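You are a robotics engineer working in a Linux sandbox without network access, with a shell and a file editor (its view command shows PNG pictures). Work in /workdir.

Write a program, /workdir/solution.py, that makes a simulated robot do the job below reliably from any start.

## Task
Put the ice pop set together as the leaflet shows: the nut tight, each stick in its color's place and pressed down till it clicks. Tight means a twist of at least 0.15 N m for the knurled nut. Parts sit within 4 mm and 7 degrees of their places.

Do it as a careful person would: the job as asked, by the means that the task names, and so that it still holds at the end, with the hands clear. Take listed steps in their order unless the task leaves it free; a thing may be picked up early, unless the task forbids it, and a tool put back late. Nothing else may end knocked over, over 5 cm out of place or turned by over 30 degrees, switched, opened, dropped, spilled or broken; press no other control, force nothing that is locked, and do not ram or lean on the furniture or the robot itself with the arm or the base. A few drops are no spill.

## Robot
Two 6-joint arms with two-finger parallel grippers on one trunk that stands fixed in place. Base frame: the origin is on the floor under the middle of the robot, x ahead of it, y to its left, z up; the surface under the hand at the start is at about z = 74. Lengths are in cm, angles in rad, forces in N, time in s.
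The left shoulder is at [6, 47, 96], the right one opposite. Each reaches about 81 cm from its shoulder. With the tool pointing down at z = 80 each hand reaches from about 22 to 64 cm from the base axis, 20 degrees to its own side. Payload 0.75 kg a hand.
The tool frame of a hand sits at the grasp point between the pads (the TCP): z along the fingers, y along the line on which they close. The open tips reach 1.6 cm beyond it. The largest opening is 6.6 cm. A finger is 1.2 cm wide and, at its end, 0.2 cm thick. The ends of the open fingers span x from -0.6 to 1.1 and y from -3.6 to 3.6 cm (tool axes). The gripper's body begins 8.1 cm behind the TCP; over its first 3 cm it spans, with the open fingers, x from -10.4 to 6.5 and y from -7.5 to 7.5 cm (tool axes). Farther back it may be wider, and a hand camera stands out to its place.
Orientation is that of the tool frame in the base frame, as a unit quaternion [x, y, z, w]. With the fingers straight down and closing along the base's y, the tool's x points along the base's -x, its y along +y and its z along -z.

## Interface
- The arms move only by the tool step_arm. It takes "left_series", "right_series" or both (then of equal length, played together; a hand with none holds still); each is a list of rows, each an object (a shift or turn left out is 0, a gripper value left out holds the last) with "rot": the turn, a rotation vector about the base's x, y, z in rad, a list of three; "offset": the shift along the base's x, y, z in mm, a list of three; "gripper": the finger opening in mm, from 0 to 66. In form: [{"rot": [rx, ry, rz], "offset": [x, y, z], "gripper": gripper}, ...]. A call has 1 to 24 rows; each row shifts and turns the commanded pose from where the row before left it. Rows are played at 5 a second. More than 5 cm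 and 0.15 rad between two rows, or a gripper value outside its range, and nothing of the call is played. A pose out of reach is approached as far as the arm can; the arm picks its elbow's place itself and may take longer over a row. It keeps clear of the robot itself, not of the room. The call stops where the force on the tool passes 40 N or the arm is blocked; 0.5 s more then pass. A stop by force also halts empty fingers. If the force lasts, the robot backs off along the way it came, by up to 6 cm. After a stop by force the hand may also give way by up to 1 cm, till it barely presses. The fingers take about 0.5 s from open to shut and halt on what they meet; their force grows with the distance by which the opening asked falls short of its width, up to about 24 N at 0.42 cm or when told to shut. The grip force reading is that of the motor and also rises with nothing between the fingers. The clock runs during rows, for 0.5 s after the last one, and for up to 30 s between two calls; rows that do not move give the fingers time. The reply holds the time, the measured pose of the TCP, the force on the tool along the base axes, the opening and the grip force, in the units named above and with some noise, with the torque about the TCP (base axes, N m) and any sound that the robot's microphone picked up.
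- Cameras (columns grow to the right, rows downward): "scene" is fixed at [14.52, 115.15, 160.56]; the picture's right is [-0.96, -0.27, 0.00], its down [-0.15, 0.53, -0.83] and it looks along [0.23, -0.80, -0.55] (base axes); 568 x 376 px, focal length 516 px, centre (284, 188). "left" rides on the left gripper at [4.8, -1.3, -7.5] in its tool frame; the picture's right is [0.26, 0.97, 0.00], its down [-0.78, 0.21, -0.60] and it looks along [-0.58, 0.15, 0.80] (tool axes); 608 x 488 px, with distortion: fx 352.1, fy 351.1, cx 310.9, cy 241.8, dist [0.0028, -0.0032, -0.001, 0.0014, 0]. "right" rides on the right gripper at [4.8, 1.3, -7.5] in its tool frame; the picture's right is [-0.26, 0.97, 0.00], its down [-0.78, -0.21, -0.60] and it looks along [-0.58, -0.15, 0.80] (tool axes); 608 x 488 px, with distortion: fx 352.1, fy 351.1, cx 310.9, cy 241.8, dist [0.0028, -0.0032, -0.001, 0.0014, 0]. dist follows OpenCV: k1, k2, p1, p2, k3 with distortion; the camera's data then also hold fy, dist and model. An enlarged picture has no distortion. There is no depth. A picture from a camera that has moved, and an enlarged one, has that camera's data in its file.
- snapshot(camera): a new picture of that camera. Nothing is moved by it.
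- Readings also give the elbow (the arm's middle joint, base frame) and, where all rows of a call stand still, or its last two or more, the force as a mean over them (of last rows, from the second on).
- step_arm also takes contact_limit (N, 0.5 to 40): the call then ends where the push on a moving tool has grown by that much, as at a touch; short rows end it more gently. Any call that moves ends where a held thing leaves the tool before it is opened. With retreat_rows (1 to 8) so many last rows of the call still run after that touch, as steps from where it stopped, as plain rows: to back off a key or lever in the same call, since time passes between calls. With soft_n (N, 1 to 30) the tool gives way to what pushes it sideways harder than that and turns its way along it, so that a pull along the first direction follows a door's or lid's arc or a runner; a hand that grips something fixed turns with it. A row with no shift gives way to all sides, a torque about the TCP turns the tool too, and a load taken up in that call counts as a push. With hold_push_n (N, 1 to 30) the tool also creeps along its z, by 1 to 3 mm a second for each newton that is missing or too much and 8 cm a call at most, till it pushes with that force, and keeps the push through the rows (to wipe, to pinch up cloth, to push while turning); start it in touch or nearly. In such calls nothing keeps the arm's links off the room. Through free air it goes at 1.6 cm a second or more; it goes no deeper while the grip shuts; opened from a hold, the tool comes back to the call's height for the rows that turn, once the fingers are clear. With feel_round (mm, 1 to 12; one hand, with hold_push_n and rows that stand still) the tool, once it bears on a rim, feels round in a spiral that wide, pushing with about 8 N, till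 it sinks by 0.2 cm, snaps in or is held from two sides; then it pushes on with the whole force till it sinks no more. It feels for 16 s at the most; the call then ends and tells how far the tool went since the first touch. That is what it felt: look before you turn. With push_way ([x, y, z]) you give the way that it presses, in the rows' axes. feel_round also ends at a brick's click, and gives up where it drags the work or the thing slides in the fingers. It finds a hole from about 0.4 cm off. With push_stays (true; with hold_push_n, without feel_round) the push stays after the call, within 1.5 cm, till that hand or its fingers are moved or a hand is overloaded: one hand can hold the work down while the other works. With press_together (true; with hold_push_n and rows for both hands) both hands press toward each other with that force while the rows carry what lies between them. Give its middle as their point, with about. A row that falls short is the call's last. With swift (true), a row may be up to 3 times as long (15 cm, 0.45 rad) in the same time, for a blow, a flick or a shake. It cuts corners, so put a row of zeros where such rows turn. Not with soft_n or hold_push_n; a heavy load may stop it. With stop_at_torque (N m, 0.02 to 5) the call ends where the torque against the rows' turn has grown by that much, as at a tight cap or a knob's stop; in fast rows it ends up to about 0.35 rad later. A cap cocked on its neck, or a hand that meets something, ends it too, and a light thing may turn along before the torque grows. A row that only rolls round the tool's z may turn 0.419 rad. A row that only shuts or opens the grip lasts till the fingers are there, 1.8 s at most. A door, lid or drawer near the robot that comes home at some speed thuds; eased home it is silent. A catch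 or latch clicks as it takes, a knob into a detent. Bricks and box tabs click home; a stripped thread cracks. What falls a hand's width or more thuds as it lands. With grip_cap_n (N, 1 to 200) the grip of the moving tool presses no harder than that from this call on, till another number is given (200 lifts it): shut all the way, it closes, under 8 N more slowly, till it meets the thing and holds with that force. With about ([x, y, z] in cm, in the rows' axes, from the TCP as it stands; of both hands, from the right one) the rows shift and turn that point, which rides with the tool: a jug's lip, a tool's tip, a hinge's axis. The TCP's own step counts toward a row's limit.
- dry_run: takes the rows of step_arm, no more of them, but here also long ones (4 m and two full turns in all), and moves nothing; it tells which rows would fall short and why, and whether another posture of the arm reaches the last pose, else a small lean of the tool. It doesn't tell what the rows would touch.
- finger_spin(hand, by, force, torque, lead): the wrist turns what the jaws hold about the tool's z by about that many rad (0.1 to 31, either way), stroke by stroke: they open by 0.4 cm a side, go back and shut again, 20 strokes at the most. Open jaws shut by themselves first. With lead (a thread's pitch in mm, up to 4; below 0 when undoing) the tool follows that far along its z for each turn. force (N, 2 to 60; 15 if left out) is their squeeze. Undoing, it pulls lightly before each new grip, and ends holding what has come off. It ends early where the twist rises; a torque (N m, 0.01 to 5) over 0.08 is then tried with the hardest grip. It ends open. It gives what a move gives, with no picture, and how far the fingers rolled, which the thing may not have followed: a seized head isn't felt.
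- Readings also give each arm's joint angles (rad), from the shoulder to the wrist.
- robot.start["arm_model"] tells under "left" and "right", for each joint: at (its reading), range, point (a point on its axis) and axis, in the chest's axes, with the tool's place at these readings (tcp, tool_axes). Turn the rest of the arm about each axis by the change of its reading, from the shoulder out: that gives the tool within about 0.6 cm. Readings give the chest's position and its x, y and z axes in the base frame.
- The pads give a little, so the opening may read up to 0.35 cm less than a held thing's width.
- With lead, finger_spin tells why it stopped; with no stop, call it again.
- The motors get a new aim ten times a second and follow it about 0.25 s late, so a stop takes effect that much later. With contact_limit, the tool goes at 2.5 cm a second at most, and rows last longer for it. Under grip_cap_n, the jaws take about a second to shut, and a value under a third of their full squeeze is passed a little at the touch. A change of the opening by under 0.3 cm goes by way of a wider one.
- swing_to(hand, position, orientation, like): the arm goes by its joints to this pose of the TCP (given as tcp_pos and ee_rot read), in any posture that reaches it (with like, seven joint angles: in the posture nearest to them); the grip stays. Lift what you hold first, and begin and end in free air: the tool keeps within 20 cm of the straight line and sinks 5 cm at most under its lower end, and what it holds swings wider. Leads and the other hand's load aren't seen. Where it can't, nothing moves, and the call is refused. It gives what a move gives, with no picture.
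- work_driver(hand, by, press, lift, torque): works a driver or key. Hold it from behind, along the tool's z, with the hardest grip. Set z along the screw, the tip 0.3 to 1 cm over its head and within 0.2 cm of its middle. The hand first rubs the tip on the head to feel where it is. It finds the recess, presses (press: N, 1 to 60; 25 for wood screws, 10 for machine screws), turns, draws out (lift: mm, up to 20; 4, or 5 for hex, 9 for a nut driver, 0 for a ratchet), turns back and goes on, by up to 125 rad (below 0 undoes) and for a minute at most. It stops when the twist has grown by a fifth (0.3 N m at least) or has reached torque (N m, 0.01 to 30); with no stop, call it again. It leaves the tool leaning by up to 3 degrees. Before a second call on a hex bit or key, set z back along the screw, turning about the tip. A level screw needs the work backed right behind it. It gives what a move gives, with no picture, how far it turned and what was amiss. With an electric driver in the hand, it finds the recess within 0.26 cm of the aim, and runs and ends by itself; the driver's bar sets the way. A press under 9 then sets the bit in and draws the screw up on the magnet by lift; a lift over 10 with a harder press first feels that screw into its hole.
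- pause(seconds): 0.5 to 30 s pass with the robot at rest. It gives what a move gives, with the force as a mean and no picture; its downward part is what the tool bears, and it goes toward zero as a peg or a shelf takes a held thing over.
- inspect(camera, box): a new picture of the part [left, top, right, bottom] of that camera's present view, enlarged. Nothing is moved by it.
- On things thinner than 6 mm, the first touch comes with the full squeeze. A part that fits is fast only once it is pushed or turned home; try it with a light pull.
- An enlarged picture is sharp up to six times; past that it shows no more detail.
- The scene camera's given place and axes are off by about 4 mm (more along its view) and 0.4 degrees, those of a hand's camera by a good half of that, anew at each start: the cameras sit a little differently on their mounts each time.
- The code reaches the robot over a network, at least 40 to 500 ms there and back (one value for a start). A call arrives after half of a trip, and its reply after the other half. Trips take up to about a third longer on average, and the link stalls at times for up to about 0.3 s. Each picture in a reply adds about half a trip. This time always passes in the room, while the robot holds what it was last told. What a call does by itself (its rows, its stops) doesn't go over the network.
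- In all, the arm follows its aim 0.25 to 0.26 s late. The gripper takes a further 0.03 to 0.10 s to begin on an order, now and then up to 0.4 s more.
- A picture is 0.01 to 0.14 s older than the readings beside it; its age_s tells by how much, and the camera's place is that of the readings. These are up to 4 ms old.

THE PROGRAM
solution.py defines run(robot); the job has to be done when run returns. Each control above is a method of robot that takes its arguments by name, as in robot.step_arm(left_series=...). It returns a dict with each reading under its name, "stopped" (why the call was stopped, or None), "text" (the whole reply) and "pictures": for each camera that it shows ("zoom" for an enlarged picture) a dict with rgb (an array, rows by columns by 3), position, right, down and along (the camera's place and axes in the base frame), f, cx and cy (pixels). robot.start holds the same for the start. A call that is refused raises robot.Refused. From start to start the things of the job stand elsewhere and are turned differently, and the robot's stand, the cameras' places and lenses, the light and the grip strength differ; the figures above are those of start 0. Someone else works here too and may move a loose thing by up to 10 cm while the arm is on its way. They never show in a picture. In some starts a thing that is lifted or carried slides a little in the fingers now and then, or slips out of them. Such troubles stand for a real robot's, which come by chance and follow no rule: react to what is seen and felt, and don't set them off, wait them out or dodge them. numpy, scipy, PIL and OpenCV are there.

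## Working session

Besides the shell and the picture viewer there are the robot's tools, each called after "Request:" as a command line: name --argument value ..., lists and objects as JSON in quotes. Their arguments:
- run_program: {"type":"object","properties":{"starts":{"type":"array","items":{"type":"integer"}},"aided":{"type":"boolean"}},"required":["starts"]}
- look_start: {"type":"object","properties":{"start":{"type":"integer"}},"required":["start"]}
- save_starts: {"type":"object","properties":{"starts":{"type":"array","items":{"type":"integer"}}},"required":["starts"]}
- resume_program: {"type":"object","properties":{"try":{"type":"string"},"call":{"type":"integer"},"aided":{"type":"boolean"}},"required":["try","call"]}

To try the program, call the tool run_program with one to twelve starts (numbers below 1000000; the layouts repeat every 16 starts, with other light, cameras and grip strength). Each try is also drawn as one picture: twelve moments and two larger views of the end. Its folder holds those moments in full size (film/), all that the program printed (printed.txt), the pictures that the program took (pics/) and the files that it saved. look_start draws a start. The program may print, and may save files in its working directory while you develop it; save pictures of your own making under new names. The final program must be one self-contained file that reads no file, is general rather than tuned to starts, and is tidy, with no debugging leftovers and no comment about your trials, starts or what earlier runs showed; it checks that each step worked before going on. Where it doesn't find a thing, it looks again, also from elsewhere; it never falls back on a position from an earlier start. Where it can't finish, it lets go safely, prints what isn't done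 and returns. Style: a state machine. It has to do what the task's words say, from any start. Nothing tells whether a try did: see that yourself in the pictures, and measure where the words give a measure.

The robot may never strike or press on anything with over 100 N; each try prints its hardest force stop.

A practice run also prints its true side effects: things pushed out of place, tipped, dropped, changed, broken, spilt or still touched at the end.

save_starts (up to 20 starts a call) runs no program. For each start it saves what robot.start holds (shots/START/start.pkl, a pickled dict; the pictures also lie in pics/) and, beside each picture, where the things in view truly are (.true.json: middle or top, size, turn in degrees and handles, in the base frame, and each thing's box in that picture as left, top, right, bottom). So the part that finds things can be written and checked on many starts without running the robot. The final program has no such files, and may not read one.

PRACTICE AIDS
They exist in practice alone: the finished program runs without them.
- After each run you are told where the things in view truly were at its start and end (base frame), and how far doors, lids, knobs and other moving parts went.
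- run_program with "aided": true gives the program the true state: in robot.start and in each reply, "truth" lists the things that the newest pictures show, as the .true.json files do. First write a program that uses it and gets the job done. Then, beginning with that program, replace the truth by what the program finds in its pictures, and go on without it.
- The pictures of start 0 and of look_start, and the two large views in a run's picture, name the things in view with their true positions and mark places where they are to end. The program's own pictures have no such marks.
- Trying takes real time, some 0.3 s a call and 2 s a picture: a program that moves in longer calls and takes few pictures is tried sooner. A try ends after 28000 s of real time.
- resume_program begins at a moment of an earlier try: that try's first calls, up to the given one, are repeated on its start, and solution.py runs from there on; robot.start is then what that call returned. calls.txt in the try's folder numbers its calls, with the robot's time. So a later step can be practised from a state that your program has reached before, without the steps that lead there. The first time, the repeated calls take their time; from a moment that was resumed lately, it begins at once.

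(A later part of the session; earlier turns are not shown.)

View /workdir/v/a.png

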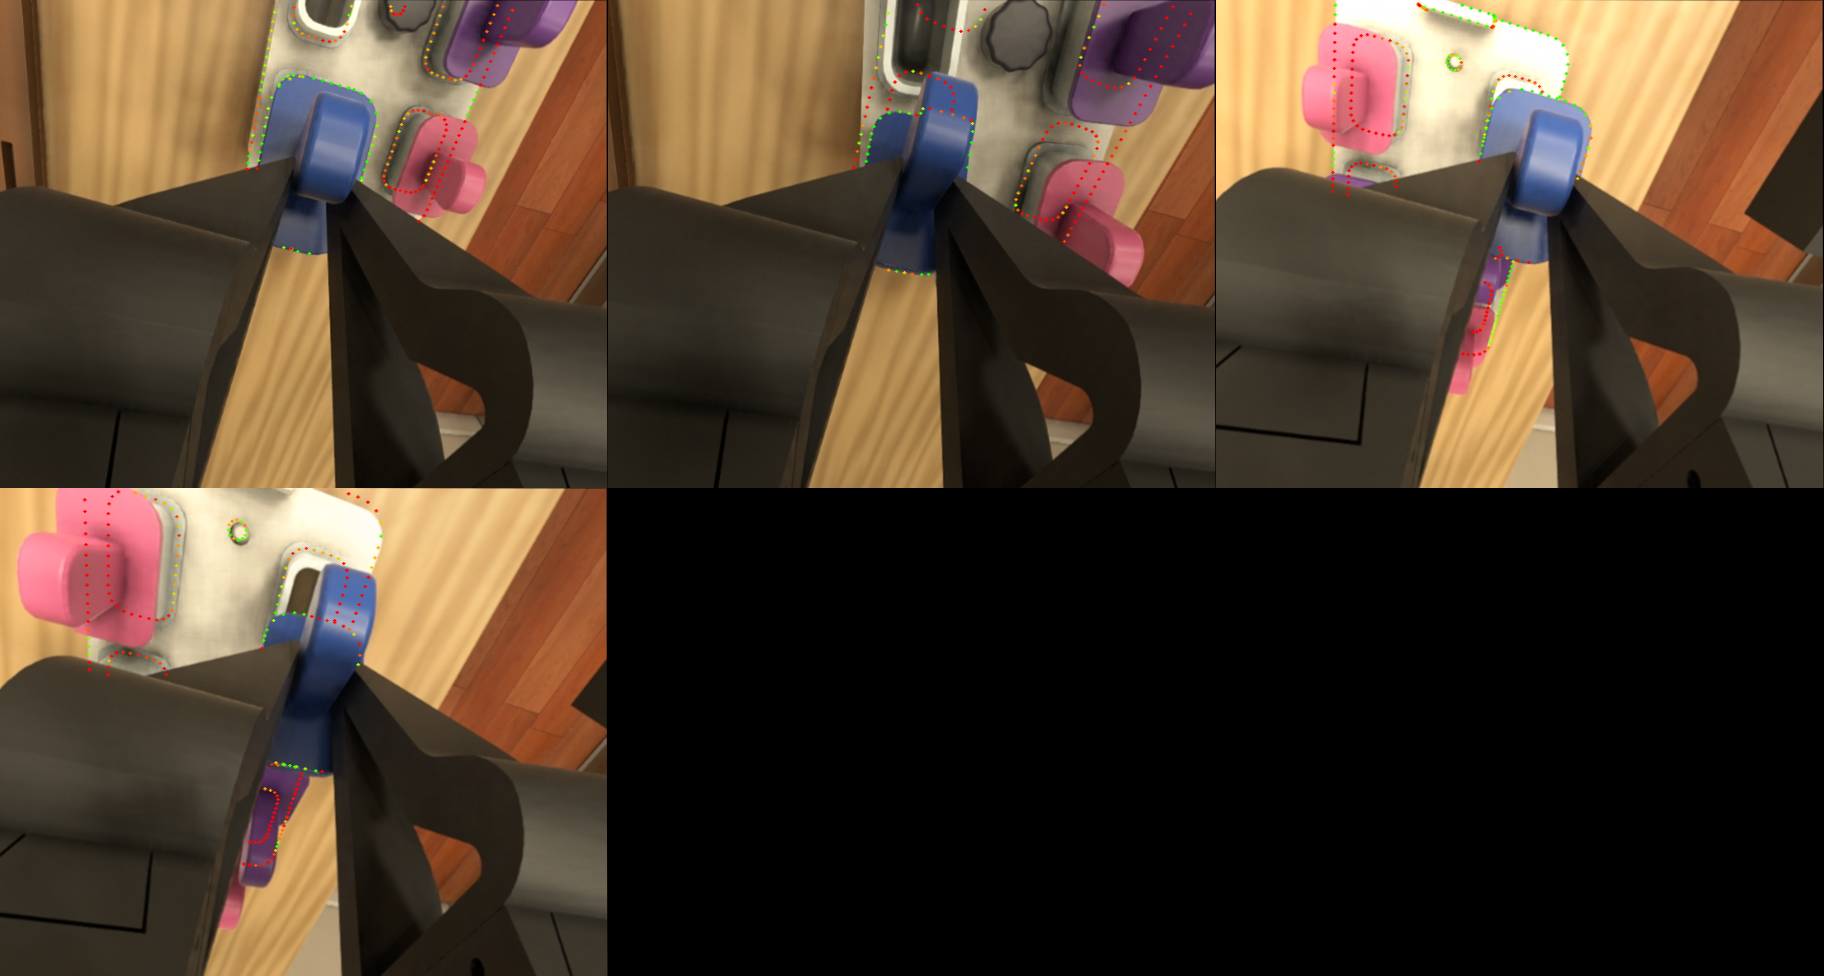

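Request:
run_program --starts '[41,42,43,44,45,46,47,50]'

```text
start 41: the program ran to its end; ended at 1408 s after 770 calls; force stops 0; side effects: none; picture: runs/025_start41/film.png
truly, at the start (base frame, cm): ice pop stand middle [50.6, -6.4, 78.3], turned -90.0 degrees; slotted frame middle [57.6, 24.8, 77.2], turned -91.0 degrees; ice pop mold middle [38.5, 42.7, 75.5], turned 179.0 degrees; ice pop mold middle [32.8, 17.5, 78.4], turned -38.0 degrees; ice pop mold middle [35.5, 5.6, 78.4], turned -34.0 degrees; ice pop mold middle [47.0, 32.2, 78.9], turned -91.0 degrees; ice pop mold middle [61.2, 8.6, 78.4], turned -173.0 degrees; ice pop mold middle [38.4, -8.3, 78.4], turned 173.0 degrees; knurled nut middle [61.2, -18.6, 74.8], turned -92.0 degrees; blue pop stick middle [64.7, -14.9, 76.8], turned -78.0 degrees; purple pop stick middle [35.8, -19.0, 76.8], turned 108.0 degrees; pink pop stick middle [40.2, -13.4, 75.8], turned 144.0 degrees; pink pop stick middle [37.6, -40.9, 76.8], turned -69.0 degrees; purple pop stick middle [70.1, -33.4, 76.8], turned 10.0 degrees; blue pop stick middle [44.3, -29.9, 77.3], turned 61.0 degrees; stick drying board middle [48.6, -32.0, 77.2], turned -90.0 degrees
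truly, at the end (base frame, cm): ice pop stand middle [42.1, 63.3, 78.3], turned 91.0 degrees; slotted frame middle [42.2, 63.3, 82.4], turned 91.0 degrees; ice pop mold middle [45.9, 63.2, 80.1], turned 91.0 degrees; ice pop mold middle [45.6, 69.9, 80.1], turned 91.0 degrees; ice pop mold middle [38.8, 56.7, 80.1], turned 91.0 degrees; ice pop mold middle [45.9, 56.7, 80.1], turned 91.0 degrees; ice pop mold middle [38.6, 63.1, 80.1], turned 91.0 degrees; ice pop mold middle [38.5, 69.9, 80.1], turned 90.0 degrees; knurled nut middle [42.1, 63.3, 82.5], turned -19.0 degrees; blue pop stick middle [38.8, 56.6, 83.9], turned 90.0 degrees; purple pop stick middle [38.6, 63.2, 83.9], turned 91.0 degrees; pink pop stick middle [38.5, 69.8, 83.9], turned -88.0 degrees; pink pop stick middle [45.9, 56.7, 83.9], turned 91.0 degrees; purple pop stick middle [45.9, 63.2, 83.9], turned -89.0 degrees; blue pop stick middle [45.6, 70.0, 83.9], turned 91.0 degrees; purple t-shirt middle [43.9, -60.7, 77.1], its own corners (two of the hem, then the upper outer ends) [[38.3, -68.6, 74.2], [36.1, -51.2, 74.5], [43.0, -54.1, 74.1], [43.9, -62.9, 74.1]], the middle of its top edge [45.6, -53.3, 74.6], 19% lying open
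lacks []

start 42: the program ran to its end; ended at 1277 s after 727 calls; force stops 0; side effects: none; picture: runs/025_start42/film.png
truly, at the start (base frame, cm): ice pop stand middle [46.9, -0.9, 78.3], turned -88.0 degrees; slotted frame middle [51.8, 28.3, 77.2], turned -90.0 degrees; ice pop mold middle [29.6, 18.4, 78.4], turned 78.0 degrees; ice pop mold middle [33.6, 3.9, 78.4], turned -69.0 degrees; ice pop mold middle [32.1, 11.3, 78.4], turned -84.0 degrees; ice pop mold middle [41.0, 35.6, 78.9], turned -90.0 degrees; ice pop mold middle [41.3, 49.5, 78.4], turned -98.0 degrees; ice pop mold middle [60.5, 1.3, 78.4], turned -99.0 degrees; knurled nut middle [41.3, -42.2, 74.8], turned 33.0 degrees; blue pop stick middle [30.5, -35.6, 76.8], turned -91.0 degrees; purple pop stick middle [31.5, -20.9, 76.8], turned -147.0 degrees; pink pop stick middle [60.6, -36.4, 76.8], turned -90.0 degrees; pink pop stick middle [58.2, -25.3, 75.8], turned -68.0 degrees; purple pop stick middle [59.9, -17.7, 75.8], turned -127.0 degrees; blue pop stick middle [36.1, -41.6, 75.4], turned 92.0 degrees; mold drying board middle [45.0, 28.4, 75.5], turned -90.0 degrees
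truly, at the end (base frame, cm): ice pop stand middle [39.8, 68.2, 78.3], turned -89.0 degrees; slotted frame middle [39.8, 68.2, 82.4], turned 91.0 degrees; ice pop mold middle [36.4, 61.6, 80.1], turned -89.0 degrees; ice pop mold middle [36.2, 74.8, 80.1], turned 91.0 degrees; ice pop mold middle [43.2, 74.9, 80.1], turned 91.0 degrees; ice pop mold middle [43.5, 61.8, 80.1], turned 92.0 degrees; ice pop mold middle [43.5, 68.4, 80.1], turned -89.0 degrees; ice pop mold middle [36.3, 68.2, 80.1], turned 91.0 degrees; knurled nut middle [39.8, 68.2, 82.5], turned -74.0 degrees; blue pop stick middle [43.2, 74.9, 83.9], turned 91.0 degrees; purple pop stick middle [36.3, 68.3, 83.9], turned 92.0 degrees; pink pop stick middle [43.6, 61.8, 83.9], turned 92.0 degrees; pink pop stick middle [36.2, 74.9, 83.9], turned 91.0 degrees; purple pop stick middle [43.5, 68.5, 83.9], turned 92.0 degrees; blue pop stick middle [36.4, 61.6, 83.9], turned -89.0 degrees; purple t-shirt middle [38.9, -55.7, 77.1], its own corners (two of the hem, then the upper outer ends) [[33.3, -63.6, 74.2], [31.1, -46.2, 74.5], [38.0, -49.1, 74.1], [38.9, -57.9, 74.1]], the middle of its top edge [40.7, -48.2, 74.6], 19% lying open
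STICKS: the stick is not where it was
lacks []

start 43: the program ran to its end; ended at 1842 s after 996 calls; force stops 0; side effects: none; picture: runs/025_start43/film.png
truly, at the start (base frame, cm): ice pop stand middle [47.6, 5.5, 78.3], turned -90.0 degrees; slotted frame middle [51.4, 34.0, 77.2], turned -90.0 degrees; ice pop mold middle [32.4, 18.6, 78.4], turned -139.0 degrees; ice pop mold middle [29.8, 2.9, 78.4], turned -124.0 degrees; ice pop mold middle [38.9, 54.7, 78.4], turned -96.0 degrees; ice pop mold middle [58.6, 16.8, 78.4], turned 28.0 degrees; ice pop mold middle [28.8, 38.0, 78.4], turned 68.0 degrees; ice pop mold middle [40.6, 26.8, 78.9], turned -90.0 degrees; knurled nut middle [38.5, -27.9, 75.3], turned 116.0 degrees; blue pop stick middle [40.9, -9.2, 75.8], turned -116.0 degrees; purple pop stick middle [33.7, -18.9, 75.8], turned -90.0 degrees; pink pop stick middle [33.7, -4.1, 76.8], turned 40.0 degrees; pink pop stick middle [28.7, 10.6, 76.8], turned 179.0 degrees; purple pop stick middle [61.8, -12.8, 76.8], turned -74.0 degrees; blue pop stick middle [30.1, -10.8, 76.8], turned 78.0 degrees; stick drying board middle [43.9, -23.0, 77.2], turned -80.0 degrees
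truly, at the end (base frame, cm): ice pop stand middle [37.6, 73.7, 78.3], turned -91.0 degrees; slotted frame middle [37.7, 73.8, 82.4], turned 89.0 degrees; ice pop mold middle [41.3, 67.1, 80.1], turned -91.0 degrees; ice pop mold middle [41.4, 80.4, 80.1], turned 89.0 degrees; ice pop mold middle [34.0, 67.3, 80.1], turned -91.0 degrees; ice pop mold middle [34.2, 73.7, 80.1], turned -91.0 degrees; ice pop mold middle [41.4, 73.8, 80.1], turned -91.0 degrees; knurled nut middle [37.6, 73.7, 82.5], turned 69.0 degrees; blue pop stick middle [34.0, 67.4, 83.9], turned -90.0 degrees; purple pop stick middle [34.2, 73.8, 83.9], turned -90.0 degrees; pink pop stick middle [34.1, 80.5, 83.9], turned 89.0 degrees; pink pop stick middle [41.3, 67.2, 83.9], turned 89.0 degrees; purple pop stick middle [41.4, 73.9, 83.9], turned 89.0 degrees; blue pop stick middle [41.5, 80.4, 83.9], turned -91.0 degrees; purple t-shirt middle [38.9, -50.7, 77.1], its own corners (two of the hem, then the upper outer ends) [[33.3, -58.6, 74.2], [31.1, -41.2, 74.5], [38.0, -44.1, 74.1], [38.9, -52.8, 74.1]], the middle of its top edge [40.7, -43.2, 74.6], 19% lying open; stand pillar middle [56.6, 55.2, 78.9], turned -90.0 degrees
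NUT: the nut is not where it was
NUT: the nut has not been found
NUT: the nut has not been found
NUT: the nut has not been found
lacks []

start 44: the program ran to its end; ended at 1251 s after 682 calls; force stops 0; side effects: none; picture: runs/025_start44/film.png
truly, at the start (base frame, cm): ice pop stand middle [56.2, 14.3, 78.3], turned -125.0 degrees; slotted frame middle [56.4, 44.0, 77.2], turned -90.0 degrees; ice pop mold middle [45.0, 61.2, 75.5], turned 18.0 degrees; ice pop mold middle [33.8, 38.7, 78.4], turned -64.0 degrees; ice pop mold middle [35.6, 63.9, 78.4], turned -171.0 degrees; ice pop mold middle [37.7, 21.2, 78.4], turned -30.0 degrees; ice pop mold middle [32.3, 30.4, 78.4], turned -74.0 degrees; ice pop mold middle [32.7, 49.2, 78.4], turned -92.0 degrees; knurled nut middle [38.5, -23.7, 74.8], turned 174.0 degrees; blue pop stick middle [36.0, 10.2, 76.8], turned 116.0 degrees; purple pop stick middle [32.1, -2.8, 76.8], turned -91.0 degrees; pink pop stick middle [45.7, -11.2, 76.3], turned 106.0 degrees; pink pop stick middle [68.4, -24.7, 76.8], turned -14.0 degrees; purple pop stick middle [51.4, -23.2, 80.3], turned -135.0 degrees; blue pop stick middle [67.9, -10.9, 76.8], turned 28.0 degrees; stick drying board middle [48.6, -12.0, 77.2], turned -90.0 degrees
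truly, at the end (base frame, cm): ice pop stand middle [44.5, 74.0, 78.3], turned 0.0 degrees; slotted frame middle [44.5, 74.1, 82.4], turned 0.0 degrees; ice pop mold middle [44.4, 70.6, 80.1], turned -180.0 degrees; ice pop mold middle [38.0, 77.8, 80.1], turned 0.0 degrees; ice pop mold middle [51.2, 77.8, 80.1], turned -180.0 degrees; ice pop mold middle [51.2, 70.6, 80.1], turned 0.0 degrees; ice pop mold middle [37.8, 70.6, 80.1], turned 0.0 degrees; ice pop mold middle [44.4, 77.8, 80.1], turned -180.0 degrees; knurled nut middle [44.5, 74.0, 82.5], turned 83.0 degrees; blue pop stick middle [51.1, 70.5, 83.9], turned -180.0 degrees; purple pop stick middle [44.4, 70.5, 83.9], turned 0.0 degrees; pink pop stick middle [51.3, 77.8, 83.9], turned -180.0 degrees; pink pop stick middle [37.9, 70.5, 83.9], turned -180.0 degrees; purple pop stick middle [44.5, 77.7, 83.9], turned 0.0 degrees; blue pop stick middle [38.0, 77.7, 83.9], turned -180.0 degrees; mold drying board middle [49.6, 44.0, 75.5], turned -90.0 degrees
lacks []

start 45: the program ran to its end; ended at 1557 s after 771 calls; force stops 0; side effects: none; picture: runs/025_start45/film.png
truly, at the start (base frame, cm): ice pop stand middle [40.1, 6.6, 78.3], turned -107.0 degrees; slotted frame middle [51.4, 34.0, 77.2], turned -90.0 degrees; ice pop mold middle [28.4, 39.1, 78.4], turned 78.0 degrees; ice pop mold middle [34.6, 34.0, 78.9], turned -90.0 degrees; ice pop mold middle [28.6, 23.6, 78.4], turned 16.0 degrees; ice pop mold middle [34.8, 51.2, 78.4], turned 63.0 degrees; ice pop mold middle [40.6, 34.0, 78.9], turned -90.0 degrees; ice pop mold middle [59.7, 9.9, 78.4], turned 136.0 degrees; knurled nut middle [32.3, -19.8, 74.8], turned 147.0 degrees; blue pop stick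 middle [58.6, -7.5, 76.8], turned 90.0 degrees; purple pop stick middle [59.9, 0.3, 76.8], turned -22.0 degrees; pink pop stick middle [36.7, -41.0, 75.6], turned 67.0 degrees; pink pop stick middle [68.2, -22.1, 76.8], turned -6.0 degrees; purple pop stick middle [35.6, -23.7, 76.4], turned -88.0 degrees; blue pop stick middle [35.2, -6.6, 76.7], turned 102.0 degrees; stick drying board middle [44.1, -20.3, 77.2], turned -88.0 degrees
truly, at the end (base frame, cm): ice pop stand middle [40.0, 69.8, 78.3], turned -91.0 degrees; slotted frame middle [40.0, 69.8, 82.4], turned 89.0 degrees; ice pop mold middle [43.7, 69.7, 80.1], turned -91.0 degrees; ice pop mold middle [36.3, 63.4, 80.1], turned 90.0 degrees; ice pop mold middle [43.7, 76.3, 80.1], turned 89.0 degrees; ice pop mold middle [36.5, 76.5, 80.1], turned 90.0 degrees; ice pop mold middle [43.5, 63.3, 80.1], turned 89.0 degrees; ice pop mold middle [36.5, 70.0, 80.1], turned -91.0 degrees; knurled nut middle [40.0, 69.8, 82.5], turned 113.0 degrees; blue pop stick middle [36.3, 63.3, 83.9], turned -90.0 degrees; purple pop stick middle [43.7, 69.8, 83.9], turned 89.0 degrees; pink pop stick middle [36.6, 76.6, 83.9], turned -90.0 degrees; pink pop stick middle [43.5, 63.3, 83.9], turned -91.0 degrees; purple pop stick middle [36.5, 69.9, 83.9], turned -91.0 degrees; blue pop stick middle [43.7, 76.4, 83.9], turned -91.0 degrees; purple t-shirt middle [38.9, -50.7, 77.0], its own corners (two of the hem, then the upper outer ends) [[33.3, -58.6, 74.2], [31.1, -41.2, 74.5], [38.2, -44.1, 74.1], [38.9, -52.9, 74.1]], the middle of its top edge [40.8, -43.4, 74.2], 19% lying open
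STAND: stopped in row 11 (left hand): the held thing left the tool; the commanded pose is now the measured one
lacks []

start 46: the program ran to its end; ended at 1141 s after 646 calls; force stops 0; side effects: none; picture: runs/025_start46/film.png
truly, at the start (base frame, cm): ice pop stand middle [57.6, 0.5, 78.3], turned -90.0 degrees; slotted frame middle [61.4, 29.0, 77.2], turned -90.0 degrees; ice pop mold middle [37.9, 36.6, 78.4], turned -1.0 degrees; ice pop mold middle [42.7, 46.0, 78.4], turned 145.0 degrees; ice pop mold middle [36.8, 25.9, 78.4], turned 87.0 degrees; ice pop mold middle [58.4, 49.6, 78.4], turned -87.0 degrees; ice pop mold middle [40.7, 11.8, 78.4], turned 61.0 degrees; ice pop mold middle [73.5, 27.2, 78.4], turned -120.0 degrees; knurled nut middle [74.3, -26.5, 74.8], turned 157.0 degrees; blue pop stick middle [39.7, -20.2, 76.8], turned 81.0 degrees; purple pop stick middle [66.3, -13.3, 76.8], turned -95.0 degrees; pink pop stick middle [48.5, 1.2, 75.6], turned 121.0 degrees; pink pop stick middle [50.0, -31.3, 76.3], turned 5.0 degrees; purple pop stick middle [43.3, -28.6, 75.8], turned -101.0 degrees; blue pop stick middle [42.0, -6.2, 76.8], turned 88.0 degrees; mold drying board middle [54.6, 29.0, 75.5], turned -90.0 degrees
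truly, at the end (base frame, cm): ice pop stand middle [45.3, 63.6, 78.3], turned 94.0 degrees; slotted frame middle [45.3, 63.6, 82.4], turned -86.0 degrees; ice pop mold middle [41.3, 69.8, 80.1], turned 94.0 degrees; ice pop mold middle [48.4, 70.5, 80.1], turned -86.0 degrees; ice pop mold middle [42.3, 56.8, 80.1], turned -86.0 degrees; ice pop mold middle [41.8, 63.3, 80.1], turned -86.0 degrees; ice pop mold middle [49.3, 57.2, 80.1], turned -86.0 degrees; ice pop mold middle [49.0, 63.9, 80.1], turned -86.0 degrees; knurled nut middle [45.3, 63.6, 82.5], turned -133.0 degrees; blue pop stick middle [42.3, 56.8, 83.9], turned 94.0 degrees; purple pop stick middle [49.0, 63.9, 83.9], turned 95.0 degrees; pink pop stick middle [41.3, 69.8, 83.9], turned -85.0 degrees; pink pop stick middle [49.3, 57.2, 83.9], turned -86.0 degrees; purple pop stick middle [41.8, 63.3, 83.9], turned -86.0 degrees; blue pop stick middle [48.5, 70.6, 84.0], turned 95.0 degrees; purple t-shirt middle [48.9, -55.7, 77.1], its own corners (two of the hem, then the upper outer ends) [[43.3, -63.6, 74.2], [41.1, -46.2, 74.5], [48.0, -49.1, 74.1], [48.9, -57.9, 74.1]], the middle of its top edge [50.6, -48.3, 74.6], 19% lying open
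lacks []

start 47: the program ran to its end; ended at 1356 s after 789 calls; force stops 0; side effects: none; picture: runs/025_start47/film.png
truly, at the start (base frame, cm): ice pop stand middle [55.7, -2.4, 78.3], turned -5.0 degrees; slotted frame middle [56.4, 19.0, 77.2], turned -90.0 degrees; ice pop mold middle [34.0, 28.1, 78.4], turned -178.0 degrees; ice pop mold middle [34.7, -14.4, 78.4], turned -117.0 degrees; ice pop mold middle [57.5, -20.0, 78.4], turned 170.0 degrees; ice pop mold middle [32.8, 19.7, 78.4], turned -134.0 degrees; ice pop mold middle [32.6, 11.0, 78.4], turned 95.0 degrees; ice pop mold middle [38.7, 36.8, 78.4], turned 38.0 degrees; knurled nut middle [40.8, -16.2, 74.8], turned 88.0 degrees; blue pop stick middle [62.8, -36.3, 75.8], turned 85.0 degrees; purple pop stick middle [40.1, -22.7, 76.8], turned 69.0 degrees; pink pop stick middle [37.4, -53.1, 76.8], turned -166.0 degrees; pink pop stick middle [35.9, 4.9, 76.8], turned 122.0 degrees; purple pop stick middle [36.9, -19.5, 76.8], turned 72.0 degrees; blue pop stick middle [70.3, -38.6, 75.8], turned 12.0 degrees; mold drying board middle [49.6, 19.0, 75.5], turned -90.0 degrees
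truly, at the end (base frame, cm): ice pop stand middle [44.6, 55.8, 78.3], turned -91.0 degrees; slotted frame middle [44.6, 55.8, 82.4], turned 89.0 degrees; ice pop mold middle [48.4, 62.4, 80.1], turned -91.0 degrees; ice pop mold middle [48.2, 55.8, 80.1], turned 89.0 degrees; ice pop mold middle [41.1, 55.8, 80.1], turned -91.0 degrees; ice pop mold middle [48.1, 49.3, 80.1], turned 89.0 degrees; ice pop mold middle [41.2, 62.5, 80.1], turned -91.0 degrees; ice pop mold middle [41.0, 49.3, 80.1], turned 89.0 degrees; knurled nut middle [44.6, 55.8, 82.5], turned -136.0 degrees; blue pop stick middle [48.4, 62.4, 83.9], turned -91.0 degrees; purple pop stick middle [41.1, 55.8, 83.9], turned -90.0 degrees; pink pop stick middle [48.2, 49.2, 83.9], turned 89.0 degrees; pink pop stick middle [41.2, 62.6, 83.9], turned 89.0 degrees; purple pop stick middle [48.3, 55.9, 83.9], turned -91.0 degrees; blue pop stick middle [41.0, 49.3, 83.9], turned 90.0 degrees; purple t-shirt middle [43.9, -65.7, 77.1], its own corners (two of the hem, then the upper outer ends) [[38.3, -73.6, 74.2], [36.2, -56.2, 74.5], [43.0, -59.1, 74.1], [43.9, -67.8, 74.1]], the middle of its top edge [45.7, -58.2, 74.6], 19% lying open
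STAND: the stand is not where it was
lacks []

start 50: the program ran to its end; ended at 1283 s after 647 calls; force stops 0; side effects: none; picture: runs/025_start50/film.png
truly, at the start (base frame, cm): ice pop stand middle [52.3, 5.8, 78.3], turned -11.0 degrees; slotted frame middle [56.4, 34.0, 77.2], turned -90.0 degrees; ice pop mold middle [32.9, 26.5, 78.4], turned 180.0 degrees; ice pop mold middle [33.6, 38.0, 78.4], turned -36.0 degrees; ice pop mold middle [34.2, 4.5, 78.4], turned -144.0 degrees; ice pop mold middle [55.9, 19.4, 78.4], turned -1.0 degrees; ice pop mold middle [51.9, 53.8, 78.4], turned 91.0 degrees; ice pop mold middle [34.7, 18.9, 78.4], turned 115.0 degrees; knurled nut middle [62.9, -10.8, 74.8], turned -110.0 degrees; blue pop stick middle [41.1, -1.1, 76.8], turned -9.0 degrees; purple pop stick middle [41.7, -8.9, 75.8], turned 25.0 degrees; pink pop stick middle [42.4, -28.0, 77.3], turned 35.0 degrees; pink pop stick middle [42.4, -17.9, 76.3], turned 167.0 degrees; purple pop stick middle [52.5, -40.0, 76.8], turned -24.0 degrees; blue pop stick middle [38.0, -23.8, 76.8], turned -64.0 degrees; mold drying board middle [49.6, 34.0, 75.5], turned -90.0 degrees
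truly, at the end (base frame, cm): ice pop stand middle [40.7, 61.4, 78.3], turned -90.0 degrees; slotted frame middle [40.7, 61.4, 82.4], turned 90.0 degrees; ice pop mold middle [37.0, 54.8, 80.1], turned -90.0 degrees; ice pop mold middle [37.0, 68.0, 80.1], turned 90.0 degrees; ice pop mold middle [44.3, 61.4, 80.1], turned 89.0 degrees; ice pop mold middle [44.2, 54.9, 80.1], turned 90.0 degrees; ice pop mold middle [37.0, 61.4, 80.1], turned 90.0 degrees; ice pop mold middle [44.2, 67.9, 80.1], turned -90.0 degrees; knurled nut middle [40.7, 61.4, 82.5], turned -53.0 degrees; blue pop stick middle [37.0, 54.9, 83.9], turned 90.0 degrees; purple pop stick middle [37.0, 61.4, 83.9], turned 90.0 degrees; pink pop stick middle [37.0, 68.0, 83.9], turned 90.0 degrees; pink pop stick middle [44.2, 54.8, 83.9], turned -90.0 degrees; purple pop stick middle [44.3, 61.4, 83.9], turned -90.0 degrees; blue pop stick middle [44.2, 68.0, 83.9], turned -89.0 degrees; purple t-shirt middle [43.9, -50.7, 77.1], its own corners (two of the hem, then the upper outer ends) [[38.3, -58.6, 74.2], [36.1, -41.2, 74.5], [43.0, -44.1, 74.1], [43.9, -52.9, 74.1]], the middle of its top edge [45.7, -43.2, 74.6], 19% lying open
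lacks []
```

```bash
cd /workdir; sed -n '/STATE NUT/,/STATE SCREW/p' runs/025_start43/trace.txt | cut -c1-170 | head -70; grep "found nut" runs/025_start43/trace.txt | head -5; for s in 45 42; do echo == $s; grep -n -B6 -A8 "TROUBLE" runs/025_start$s/trace.txt | cut -c1-170; done
```

```text
[146] STATE NUT clock 278.70 cpu 65.79 MB 441
[146] seize nut [ 38.37 -27.55  75.3 ] right side 2.30 tilt 15.00 then 15.00 cost 1.31 [0.  0.  3.5]
[148] locate nut 0.03 11.43 [ 0.   -0.    0.13 -0.05 -0.14  0.  ]
[148] TROUBLE the nut is not where it was
[148] STATE RECOVER clock 286.20 cpu 69.26 MB 441
[154] STATE SURVEY clock 299.50 cpu 69.37 MB 441
[236] set 0.76 [ 0.02 -0.05  0.07  0.05 -0.04 -0.03]
[236] stock nut 0.02 118.79
[236] found nut 0.36 88.04 [ 31.63 -42.19  74.6 ]
[236] found nut 0.35 77.19 [ 29.6  -45.01  74.71]
[236] found nut 0.29 80.54 [ 34.72 -60.4   75.04]
[236] found nut 0.32 76.24 [33.5  -4.58 78.41]
[236] things 16
[236] STATE STAND clock 436.30 cpu 90.53 MB 441
[236] STATE FRAME clock 436.30 cpu 90.56 MB 441
[236] STATE NUT clock 436.30 cpu 90.58 MB 441
[236] TROUBLE the nut has not been found
[236] STATE RECOVER clock 436.30 cpu 90.59 MB 441
[236] STATE SURVEY clock 436.30 cpu 90.61 MB 441
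[318] set 0.77 [ 0.16  0.03 -0.06 -0.03  0.02 -0.03]
[318] found nut 0.33 73.75 [ 29.66 -44.98  75.17]
[318] found nut 0.33 50.79 [ 34.77 -60.41  75.32]
[318] found nut 0.35 72.35 [30.01 -7.79 77.65]
[318] found nut 0.34 39.04 [41.44 74.89 82.58]
[318] things 16
[318] STATE STAND clock 591.40 cpu 111.06 MB 441
[318] STATE FRAME clock 591.40 cpu 111.10 MB 441
[318] STATE NUT clock 591.40 cpu 111.11 MB 441
[318] TROUBLE the nut has not been found
[318] STATE RECOVER clock 591.40 cpu 111.13 MB 441
[318] STATE SURVEY clock 591.40 cpu 111.15 MB 441
[400] set 0.78 [ 0.12  0.    0.06 -0.02 -0.01 -0.04]
[400] found nut 0.34 43.35 [54.4  61.85 75.31]
[400] found nut 0.31 53.44 [38.19 -9.63 74.77]
[400] found nut 0.31 63.39 [ 34.74 -60.39  75.29]
[400] found nut 0.37 35.07 [41.11 66.66 83.33]
[400] things 16
[400] STATE STAND clock 745.60 cpu 132.04 MB 441
[400] STATE FRAME clock 745.60 cpu 132.08 MB 441
[400] STATE NUT clock 745.60 cpu 132.12 MB 441
[400] TROUBLE the nut has not been found
[400] STATE RECOVER clock 745.60 cpu 132.15 MB 441
[400] STATE SURVEY clock 745.60 cpu 132.17 MB 441
[482] set 0.73 [ 0.01  0.06  0.1   0.03 -0.01  0.04]
[482] found nut 0.80 60.78 [ 42.34 -20.52  75.31]
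[482] found nut 0.41 35.61 [ 33.35 -19.99  75.22]
[482] found nut 0.35 76.98 [ 29.62 -44.97  74.76]
[482] found nut 0.34 109.67 [ 31.91 -41.84  74.86]
[482] found nut 0.30 98.40 [ 34.75 -60.42  75.14]
[482] things 17
[482] STATE STAND clock 901.80 cpu 144.35 MB 441
[482] STATE FRAME clock 901.80 cpu 144.42 MB 448
[482] STATE NUT clock 901.80 cpu 144.45 MB 448
[482] seize nut [ 42.33 -20.51  75.31] right side 2.30 tilt 30.00 then 30.00 cost 7.37 [-3.03  1.75  2.5 ]
[485] locate nut 0.67 7.67 [-0.01  0.02 -0.38 -0.01 -0.03  0.  ]
[490] grip nut side 2.30 2.26 [-0.69 -0.33  0.47  0.09 -0.06 -0.05]
[492] load nut 0.66 6.41 [ 0.    0.    0.    0.43 -0.12  0.18] 2.26
[496] load nut 0.67 6.22 [-0.   -0.   -0.   -0.04  0.03  0.13] 2.26
[500] sink nut 0.90 [0.14 0.02 1.21]
[501] sink nut -0.15 [0.28 0.09 0.45]
[508] again nut 0.83 [-2.   -0.29 -3.2   0.35  0.3  -0.05]
[508] STATE NUT clock 966.80 cpu 147.13 MB 448
[508] seize nut [38.35  6.8  74.79] left top 2.30 tilt 0.00 then 0.00 cost 0.08 [0.  0.  3.5]
[512] locate nut 0.73 11.45 [ 0.    0.04 -0.22 -0.04  0.04  0.01]
[516] grip nut top 2.30 2.21 [ 0.05 -0.01 -0.01  0.03  0.1   0.02]
[518] load nut 0.70 6.48 [ 0.    0.01  0.   -0.06  0.07  0.02] 2.21
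[521] load nut 0.69 6.66 [ 0.   -0.01  0.    0.07 -0.07  0.05] 2.21
[521] locate frame 0.75 69.78 [ 0.07  0.01 -0.09 -0.04  0.09  0.05]
[521] stud 0.41 [-0.   -0.04  0.  ]
[524] peck 0 0 [-0.16 -0.01 -1.44]
[84] found nut 0.86 116.45 [ 38.35 -27.54  75.3 ]
[84] found nut 0.36 67.88 [ 29.58 -44.94  75.12]
[84] found nut 0.32 78.68 [ 31.2  -42.29  74.84]
[84] found nut 0.27 51.28 [47.32 26.97 74.44]
[236] found nut 0.36 88.04 [ 31.63 -42.19  74.6 ]
== 45
46-[104] seize stand [40.01  6.55 78.38] left post 1.60 tilt 29.91 then 30.00 cost 1.01 [0.  0.  3.5]
47-[106] locate stand 0.86 47.24 [-0.01 -0.12  0.   -0.01  0.04 -0.03]
48-[110] grip stand post 1.60 1.54 [ 0.12  0.33  0.52 -0.1  -0.01 -0.22]
49-[110] haul [0. 0. 0.] 52.79
50-[112] load stand 0.83 24.79 [ 0.12  0.01  0.01 -0.   -0.    0.02] 1.54
51-[114] step_arm >> heard: thud | stopped in row 11 (left hand): the held thing left the tool; the commanded pose is now the measured one
52:[114] TROUBLE stopped in row 11 (left hand): the held thing left the tool; the commanded pose is now the measured one
53-[114] STATE RECOVER clock 256.90 cpu 73.91 MB 447
54-[125] STATE SURVEY clock 276.90 cpu 74.04 MB 447
55-[207] stock stand 0.05 911.52
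56-[207] found stand 0.65 354.16 [39.65 69.63 78.37]
57-[207] things 17
58-[207] STATE STAND clock 430.00 cpu 82.32 MB 447
59-[207] STATE FRAME clock 430.00 cpu 82.35 MB 447
60-[211] locate stand 0.76 160.01 [-0.02  0.09 -0.05  0.01  0.04  0.03]
== 42
233-[584] peck 0 0 [ 0.09 -0.07 -1.04]
234-[585] step_arm >> heard: snap
235-[585] press True [ 0.19 -0.68  0.27 -0.02 -0.01  0.2 ] [0.1, -1.5, 9.7]
236-[588] STATE STICKS clock 1036.60 cpu 96.35 MB 439
237-[588] seize stick blue [ 35.68 -41.82  75.41] right blade 1.06 tilt 11.87 then 40.00 cost 3.79 [0.  0.  3.5]
238-[591] locate stick blue 0.15 22.99 [-0.   -0.   -5.67  0.8  -0.27 -0.  ]
239:[591] TROUBLE the stick is not where it was
240-[591] STATE RECOVER clock 1043.40 cpu 96.88 MB 439
241-[597] STATE SURVEY clock 1055.60 cpu 97.00 MB 439
242-[679] set 0.65 [-0.01 -0.01 -0.16  0.03 -0.08  0.06]
243-[679] stock stick 0.05 183.03
244-[679] found stick blue 0.69 176.34 [ 39.24 -40.97  75.76]
245-[679] things 17
246-[679] STATE STAND clock 1182.20 cpu 106.18 MB 439
247-[679] STATE FRAME clock 1182.20 cpu 106.19 MB 439
```

```bash
cd /workdir && cat src/i_find.py
```

```text
# ---------------------------------------------------------------- finding things

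WORKSPACE = np.array([[20., -66.], [86., 96.]])


class Plan:
    """The views of a level area laid over each other; edges at a chosen height add up, all others blur."""

    def __init__(self, views, area=WORKSPACE, cell=.2):
        self.views, self.corner, self.cell = views, area[0], cell
        self.size = ((area[1] - area[0]) / cell).astype(int)
        self.fields = {}

    def lay(self, view, image, z):
        """A picture as it falls on the level z, and where it is of use."""
        back = inv(view.pose)
        lens = np.array([[view.f, 0, view.centre[0]], [0, view.f, view.centre[1]], [0, 0, 1]])
        warp = lens @ np.c_[back[:3, :2] * self.cell, apply(back, [*self.corner, z])]
        flat, clear = (cv2.warpPerspective(source, warp, tuple(self.size), flags=cv2.WARP_INVERSE_MAP | how)
                       for source, how in ((image, cv2.INTER_LINEAR), (view.clear, cv2.INTER_NEAREST)))
        foot = ((view.pose[:2, 3] - self.corner) / self.cell).astype(int)
        return flat, clear & cv2.circle(np.zeros_like(clear), foot.tolist(), int(36 / self.cell), 1, -1)

    def field(self, z):
        if z not in self.fields:
            total, count = np.zeros((*self.size[::-1], 2), np.float32), np.zeros(self.size[::-1], np.float32)
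            for view in self.views:
                blur = self.cell * view.f / max(view.pose[2, 3] - z, 5) * .4
                flat, clear = self.lay(view, cv2.GaussianBlur(view.rgb, (0, 0), blur), z)
                gx, gy = (cv2.Sobel(flat, cv2.CV_32F, *order, scale=1 / 8) for order in ((1, 0), (0, 1)))
                xx, yy, xy = (cv2.transform(a * b, np.ones((1, 3))) for a, b in ((gx, gx), (gy, gy), (gx, gy)))
                total += np.dstack([yy - xx, -2 * xy]) * (clear / (xx + yy + 50))[..., None]
                count += clear
            self.fields[z] = cv2.GaussianBlur(total / (count[..., None] + min(1., len(self.views) / 6)), (0, 0), .6)
        return self.fields[z]

    def search(self, thing, height, count, depth=.2, turns=np.pi, apart=2.5):
        """The likeliest places for a thing that rests as given, by its edges at a height above the table."""
        shape, field = thing.shape, self.field(TABLE + height)
        index, _ = shape.seen_edges(apply(inv(thing.pose), thing.middle + [.1, .1, 1000]), True)
        points, tangents = apply(thing.pose, shape.point[index]), shape.tangent[index] @ thing.pose[:3, :3].T
        weight = shape.length[index] * norm(tangents[:, :2], axis=1) * (np.abs(points[:, 2] - TABLE - height) < depth)
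        half = int(shape.radius / self.cell) + 2
        padded = cv2.copyMakeBorder(field, half, half, half, half, cv2.BORDER_CONSTANT)
        best, yaws = np.full(field.shape[:2], -1., np.float32), np.zeros(field.shape[:2])
        for yaw in np.arange(0, turns, .45 / norm((points - thing.middle)[weight > 0, :2], axis=1).max()):
            cells = np.round((points - thing.middle) @ rot(EZ * yaw).T / self.cell).astype(int) + half
            angle = 2 * (np.arctan2(tangents[:, 1], tangents[:, 0]) + yaw)
            template = np.zeros((2 * half + 1, 2 * half + 1, 2), np.float32)
            np.add.at(template, (cells[:, 1], cells[:, 0]), np.c_[np.cos(angle), np.sin(angle)] * weight[:, None])
            score = cv2.matchTemplate(padded, template, cv2.TM_CCORR) / weight.sum()
            yaws[score > best] = yaw
            best = np.maximum(best, score)
        places = []
        for _ in range(count):
            row, column = np.unravel_index(best.argmax(), best.shape)
            x, y = self.corner + np.array([column, row]) * self.cell
            places.append(thing.at(level(x, y, 0, yaws[row, column]) @ shift(*-thing.middle[:2]) @ thing.pose))
            places[-1].score = best[row, column]
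            cv2.circle(best, (int(column), int(row)), int(apart / self.cell), -1, -1)
        return places

    def volume(self, colour):
        """For cells above the table, by x, y and z: the share of the views that see this colour there."""
        layers = []
        for z in TABLE + np.arange(0, 16, self.cell):
            laid = [self.lay(view, view.tint(colour), z) for view in self.views]
            seen = np.sum([clear for _, clear in laid], axis=0) + min(.5, len(self.views) / 10)
            layers.append((np.sum([flat * clear for flat, clear in laid], axis=0) / 255 / seen).T)
        return np.dstack(layers).astype(np.float32)

    def search_colour(self, thing, rotations, count):
        """Groups of likely poses for a coloured thing: its colour fills it and does not surround it."""
        shape, volume = thing.shape, self.volume(thing.colour)
        grid = np.stack(np.meshgrid(*[np.arange(-12, 13) * .6] * 3), -1).reshape(-1, 3) + [0, 0, .2]
        distance = shape.distance(grid)
        inside, shell = grid[distance < 0], grid[(distance > .6) & (distance < 1.1)][::5]
        slim = 1 / (norm(inside[:, None] - inside, axis=2) < 1.3).sum(1)
        weights = np.r_[slim / slim.sum(), np.full(len(shell), -1 / len(shell))].astype(np.float32)
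        dense = ndimage.uniform_filter(volume, 3)
        seeds = np.argwhere((dense > .3) & (dense - ndimage.uniform_filter(volume, (15, 15, 1)) > .17)
                            & (dense > .75 * ndimage.maximum_filter(dense, 5)))
        if not len(seeds):
            return []
        padded = np.pad(volume, 16)
        strides = np.array(padded.strides) // padded.itemsize
        points = np.vstack([inside, shell]) - inside.mean(0)
        scores = np.array([padded.ravel('K')[((seeds + 16) @ strides)[:, None]
                                             + np.round(points @ R.T / self.cell).astype(int) @ strides] @ weights
                           for R in rotations])
        places, groups = seeds * self.cell + [*self.corner, TABLE], []
        while len(groups) < count and scores.max() > .15:
            near = norm(places - places[scores.max(0).argmax()], axis=1) < 2.2
            local, group = np.where(near, scores, 0), []
            while len(group) < 3 and local.max() > .15:
                r, seed = np.unravel_index(local.argmax(), local.shape)
                group.append(thing.at(pose(rotations[r], places[seed]) @ pose(None, -inside.mean(0))))
                local[(rotations[:, :, 2] @ rotations[r, :, 2] > .88)
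                      & (np.abs(rotations[:, :, 0] @ rotations[r, :, 0]) > .6)] = 0
            groups.append(group)
            scores[:, near] = 0
        return groups


def rotations_of(tilts, rolls):
    return np.array([rot(EZ * yaw * DEG) @ rot(EY * tilt * DEG) @ rot(EZ * roll * DEG)
                     for yaw in range(0, 360, 15) for tilt in tilts for roll in rolls])


def resting(shape, tilt, roll, height):
    """A pose with the shape's middle at this height above the table; the angles are in degrees."""
    return pose(rot(EY * tilt * DEG) @ rot(EZ * roll * DEG), EZ * (TABLE + height)) @ pose(None, -shape.middle)


def can_rest(thing, others):
    """Whether a thing could lie like this: borne by something, and not sunk into anything."""
    points = apply(thing.pose, thing.shape.cloud)
    lowest = points[:, 2].min() - TABLE
    borne = lowest < .85 or thing.shape is FRAME
    for other in others:
        if norm(other.middle - thing.middle) < other.shape.radius + thing.shape.radius:
            upright = thing.pose[2, 2] > .9 and thing.shape not in (NUT, other.shape)
            gaps = other.shape.distance(apply(inv(other.pose), points), hollow=upright)
            if (gaps < -.3).mean() > .06 or (gaps < .15).mean() > (.6 if upright else .4):
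                return False
            borne |= gaps.min() < .45
    return borne and lowest > -.45


class Finder:
    """Finds the things of the job in some views of an area."""

    def __init__(self, views, known=(), area=WORKSPACE):
        self.views, self.known = views, list(known)
        self.fine, self.coarse = Plan(views, area), Plan(views, area, .5)

    def choose(self, groups, count, least, free=FREE, reach=.8):
        """The best of the guesses after fitting; those that fit badly or lie inside other things drop out."""
        def fitted(guess, views):
            return fit(guess, views_of(guess.middle, self.views, views), reach, free, self.known)

        def score(thing):
            return thing.score

        rough = [max((fitted(guess, 5) for guess in group), key=score) for group in groups]
        chosen = []
        for thing in sorted((fitted(t, 10) for t in rough if t.score > least * .7), key=score, reverse=True):
            if can_rest(thing, self.known): NOTE('found', thing.name, thing.colour, thing.score, thing.in_view, thing.middle) #DEBUG
            if (len(chosen) < count and thing.score > least and thing.in_view > 3 * thing.shape.radius
                    and can_rest(thing, self.known)):
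                chosen.append(thing)
                self.known.append(thing)
        return chosen

    def plate(self, shape, heights, top, least=.5, turns=1):
        """A flat thing at one of these heights above the table, found by the edges of its top face."""
        guesses = [guess for z in heights for guess in self.fine.search(Thing(shape, shift(z=TABLE + z)), z + top, 2)]
        if turns == 2:
            middle = shape.point[np.abs(shape.point[:, 2] - top) < .1].mean(0)
            guesses += [g.at(g.pose @ pose(rot(EZ * np.pi), middle) @ pose(None, -middle)) for g in guesses]
        return self.choose([[guess] for guess in guesses], 1, least, freedom(tilt=1, height=.3))

    def stand(self):
        return self.plate(STAND, [0], .8)

    def frame(self):
        return self.plate(FRAME, [2], FRAME_THICK) or self.plate(FRAME, [0, 1, 3, POST_TOP, PIN_TOP], FRAME_THICK)

    def board(self, shape):
        return self.plate(shape, [0], 2 * shape.half[2], .35, 2)

    def upright_molds(self, count):
        guesses = self.fine.search(Thing(MOLD, shift(z=TABLE + .2)), MOLD_TOP + .2, count + 3)
        return self.choose([[guess] for guess in guesses], count, .42, freedom(tilt=3, height=.5))

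    def fallen_molds(self, count, floor):
        """Molds that lie on a side or stand on their heads, at this height above the table."""
        groups = []
        for tilt, roll, z, top, depth in ((83, 90, 1.45, 1.85, 2.), (83, 0, 2.45, 2.85, 2.), (180, 0, 4.4, 2.85, .4)):
            fallen = Thing(MOLD, resting(MOLD, tilt, roll, floor + z))
            for guess in self.fine.search(fallen, floor + top, 16 if tilt < 90 else 6, depth, 2 * np.pi, 1.5):
                groups.append([guess, guess.at(pose(rot(EZ * np.pi), guess.middle) @ pose(None, -guess.middle) @ guess.pose)])
        return self.choose(groups, count, .42, reach=1.)

    def sticks(self, colour, count):
        """Sticks are found by their colour or, beside something of the same colour, by their edges."""
        rotations = rotations_of((0, 20, 45, 68, 80, 92, 104, 115, 128), (0, 45, 90, 135))
        groups = self.coarse.search_colour(Thing(STICK, None, colour), rotations, count + 4)
        count -= len(self.choose(groups, count, .62))
        if count:
            for tilt, roll, z in ((105, 90, 1.8), (115, 0, 2.7), (77, 90, 1.8), (68, 0, 2.7)):
                places = self.fine.search(Thing(STICK, resting(STICK, tilt, roll, z), colour), z, 60, 3., 2 * np.pi, 1.5)
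                groups += [[guess] for guess in places if self.is_tinted(guess)]
            self.choose(groups, count, .45)

    def is_tinted(self, stick):
        axis = apply(stick.pose, np.outer(np.arange(-2, 4), EZ))
        shares = [v.sample(v.tint(stick.colour), v.project(axis)).mean() / 255 for v in views_of(stick.middle, self.views, 6)]
        return np.median(shares or [0]) > .5

    def is_dark(self, point):
        """Whether a spot is without colour and no brighter than its pictures are on the whole."""
        seen = [(v.sample(v.smooth, v.project(point[None]))[0], v.smooth[v.clear > 0][::97].mean())
                for v in views_of(point, self.views, 6)]
        return bool(seen) and np.median([max(rgb.mean() / mean, np.ptp(rgb) / (.4 * rgb.max() + 1)) for rgb, mean in seen]) < 1

    def hole_shade(self, nut):
        """How bright the middle of a nut's underside is beside its rim; a value in between if no view shows it."""
        shades = []
        for view in views_of(nut.middle, self.views, 10):
            if angle_between(view.pose[:3, 3] - nut.pose[:3, 3], -nut.pose[:3, 2]) < 1.2:
                middle, rim = (view.sample(view.smooth, view.project(apply(nut.pose, disc(r, 0)))).sum(1) for r in (.17, .62))
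                shades.append(np.percentile(middle, 25) / (np.median(rim) + 1))
        return np.median(shades or [.8])

    def nut(self, floor):
        """The nut, either way up, leaning or on its side, at this height above the table."""
        groups = []
        for tilt, z, top, depth, turns in ((0, .85, NUT_TOP, .2, .01), (90, 1.15, 1.5, 1., np.pi)):
            places = self.fine.search(Thing(NUT, resting(NUT, tilt, 0, floor + z)), floor + top, 60, depth, turns, 1.5)
            groups += [[guess] for guess in places
                       if self.is_dark(guess.middle) and can_rest(guess.at(shift(z=.3) @ guess.pose), self.known)][:8]
        for nut in self.choose(groups, 1, .45, freedom(tilt=5, height=.5)):
            views, others = views_of(nut.middle, self.views, 8), self.known[:-1]
            for R in rotations_of((45, 90), [0])[np.arange(48) % 6 < 2]:
                seen = fit(nut.at(pose(R, nut.middle) @ pose(None, -NUT.middle)), views, .6, FREE, others)
                if seen.score > nut.score + .06 and abs(seen.pose[:3, 2] @ nut.pose[:3, 2]) < .97 and can_rest(seen, others):
                    nut.pose, nut.score = seen.pose, seen.score
            nut.pose = min(nut, nut.at(nut.pose @ shift(z=NUT_TOP) @ turn(EX * np.pi)), key=self.hole_shade).pose
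```

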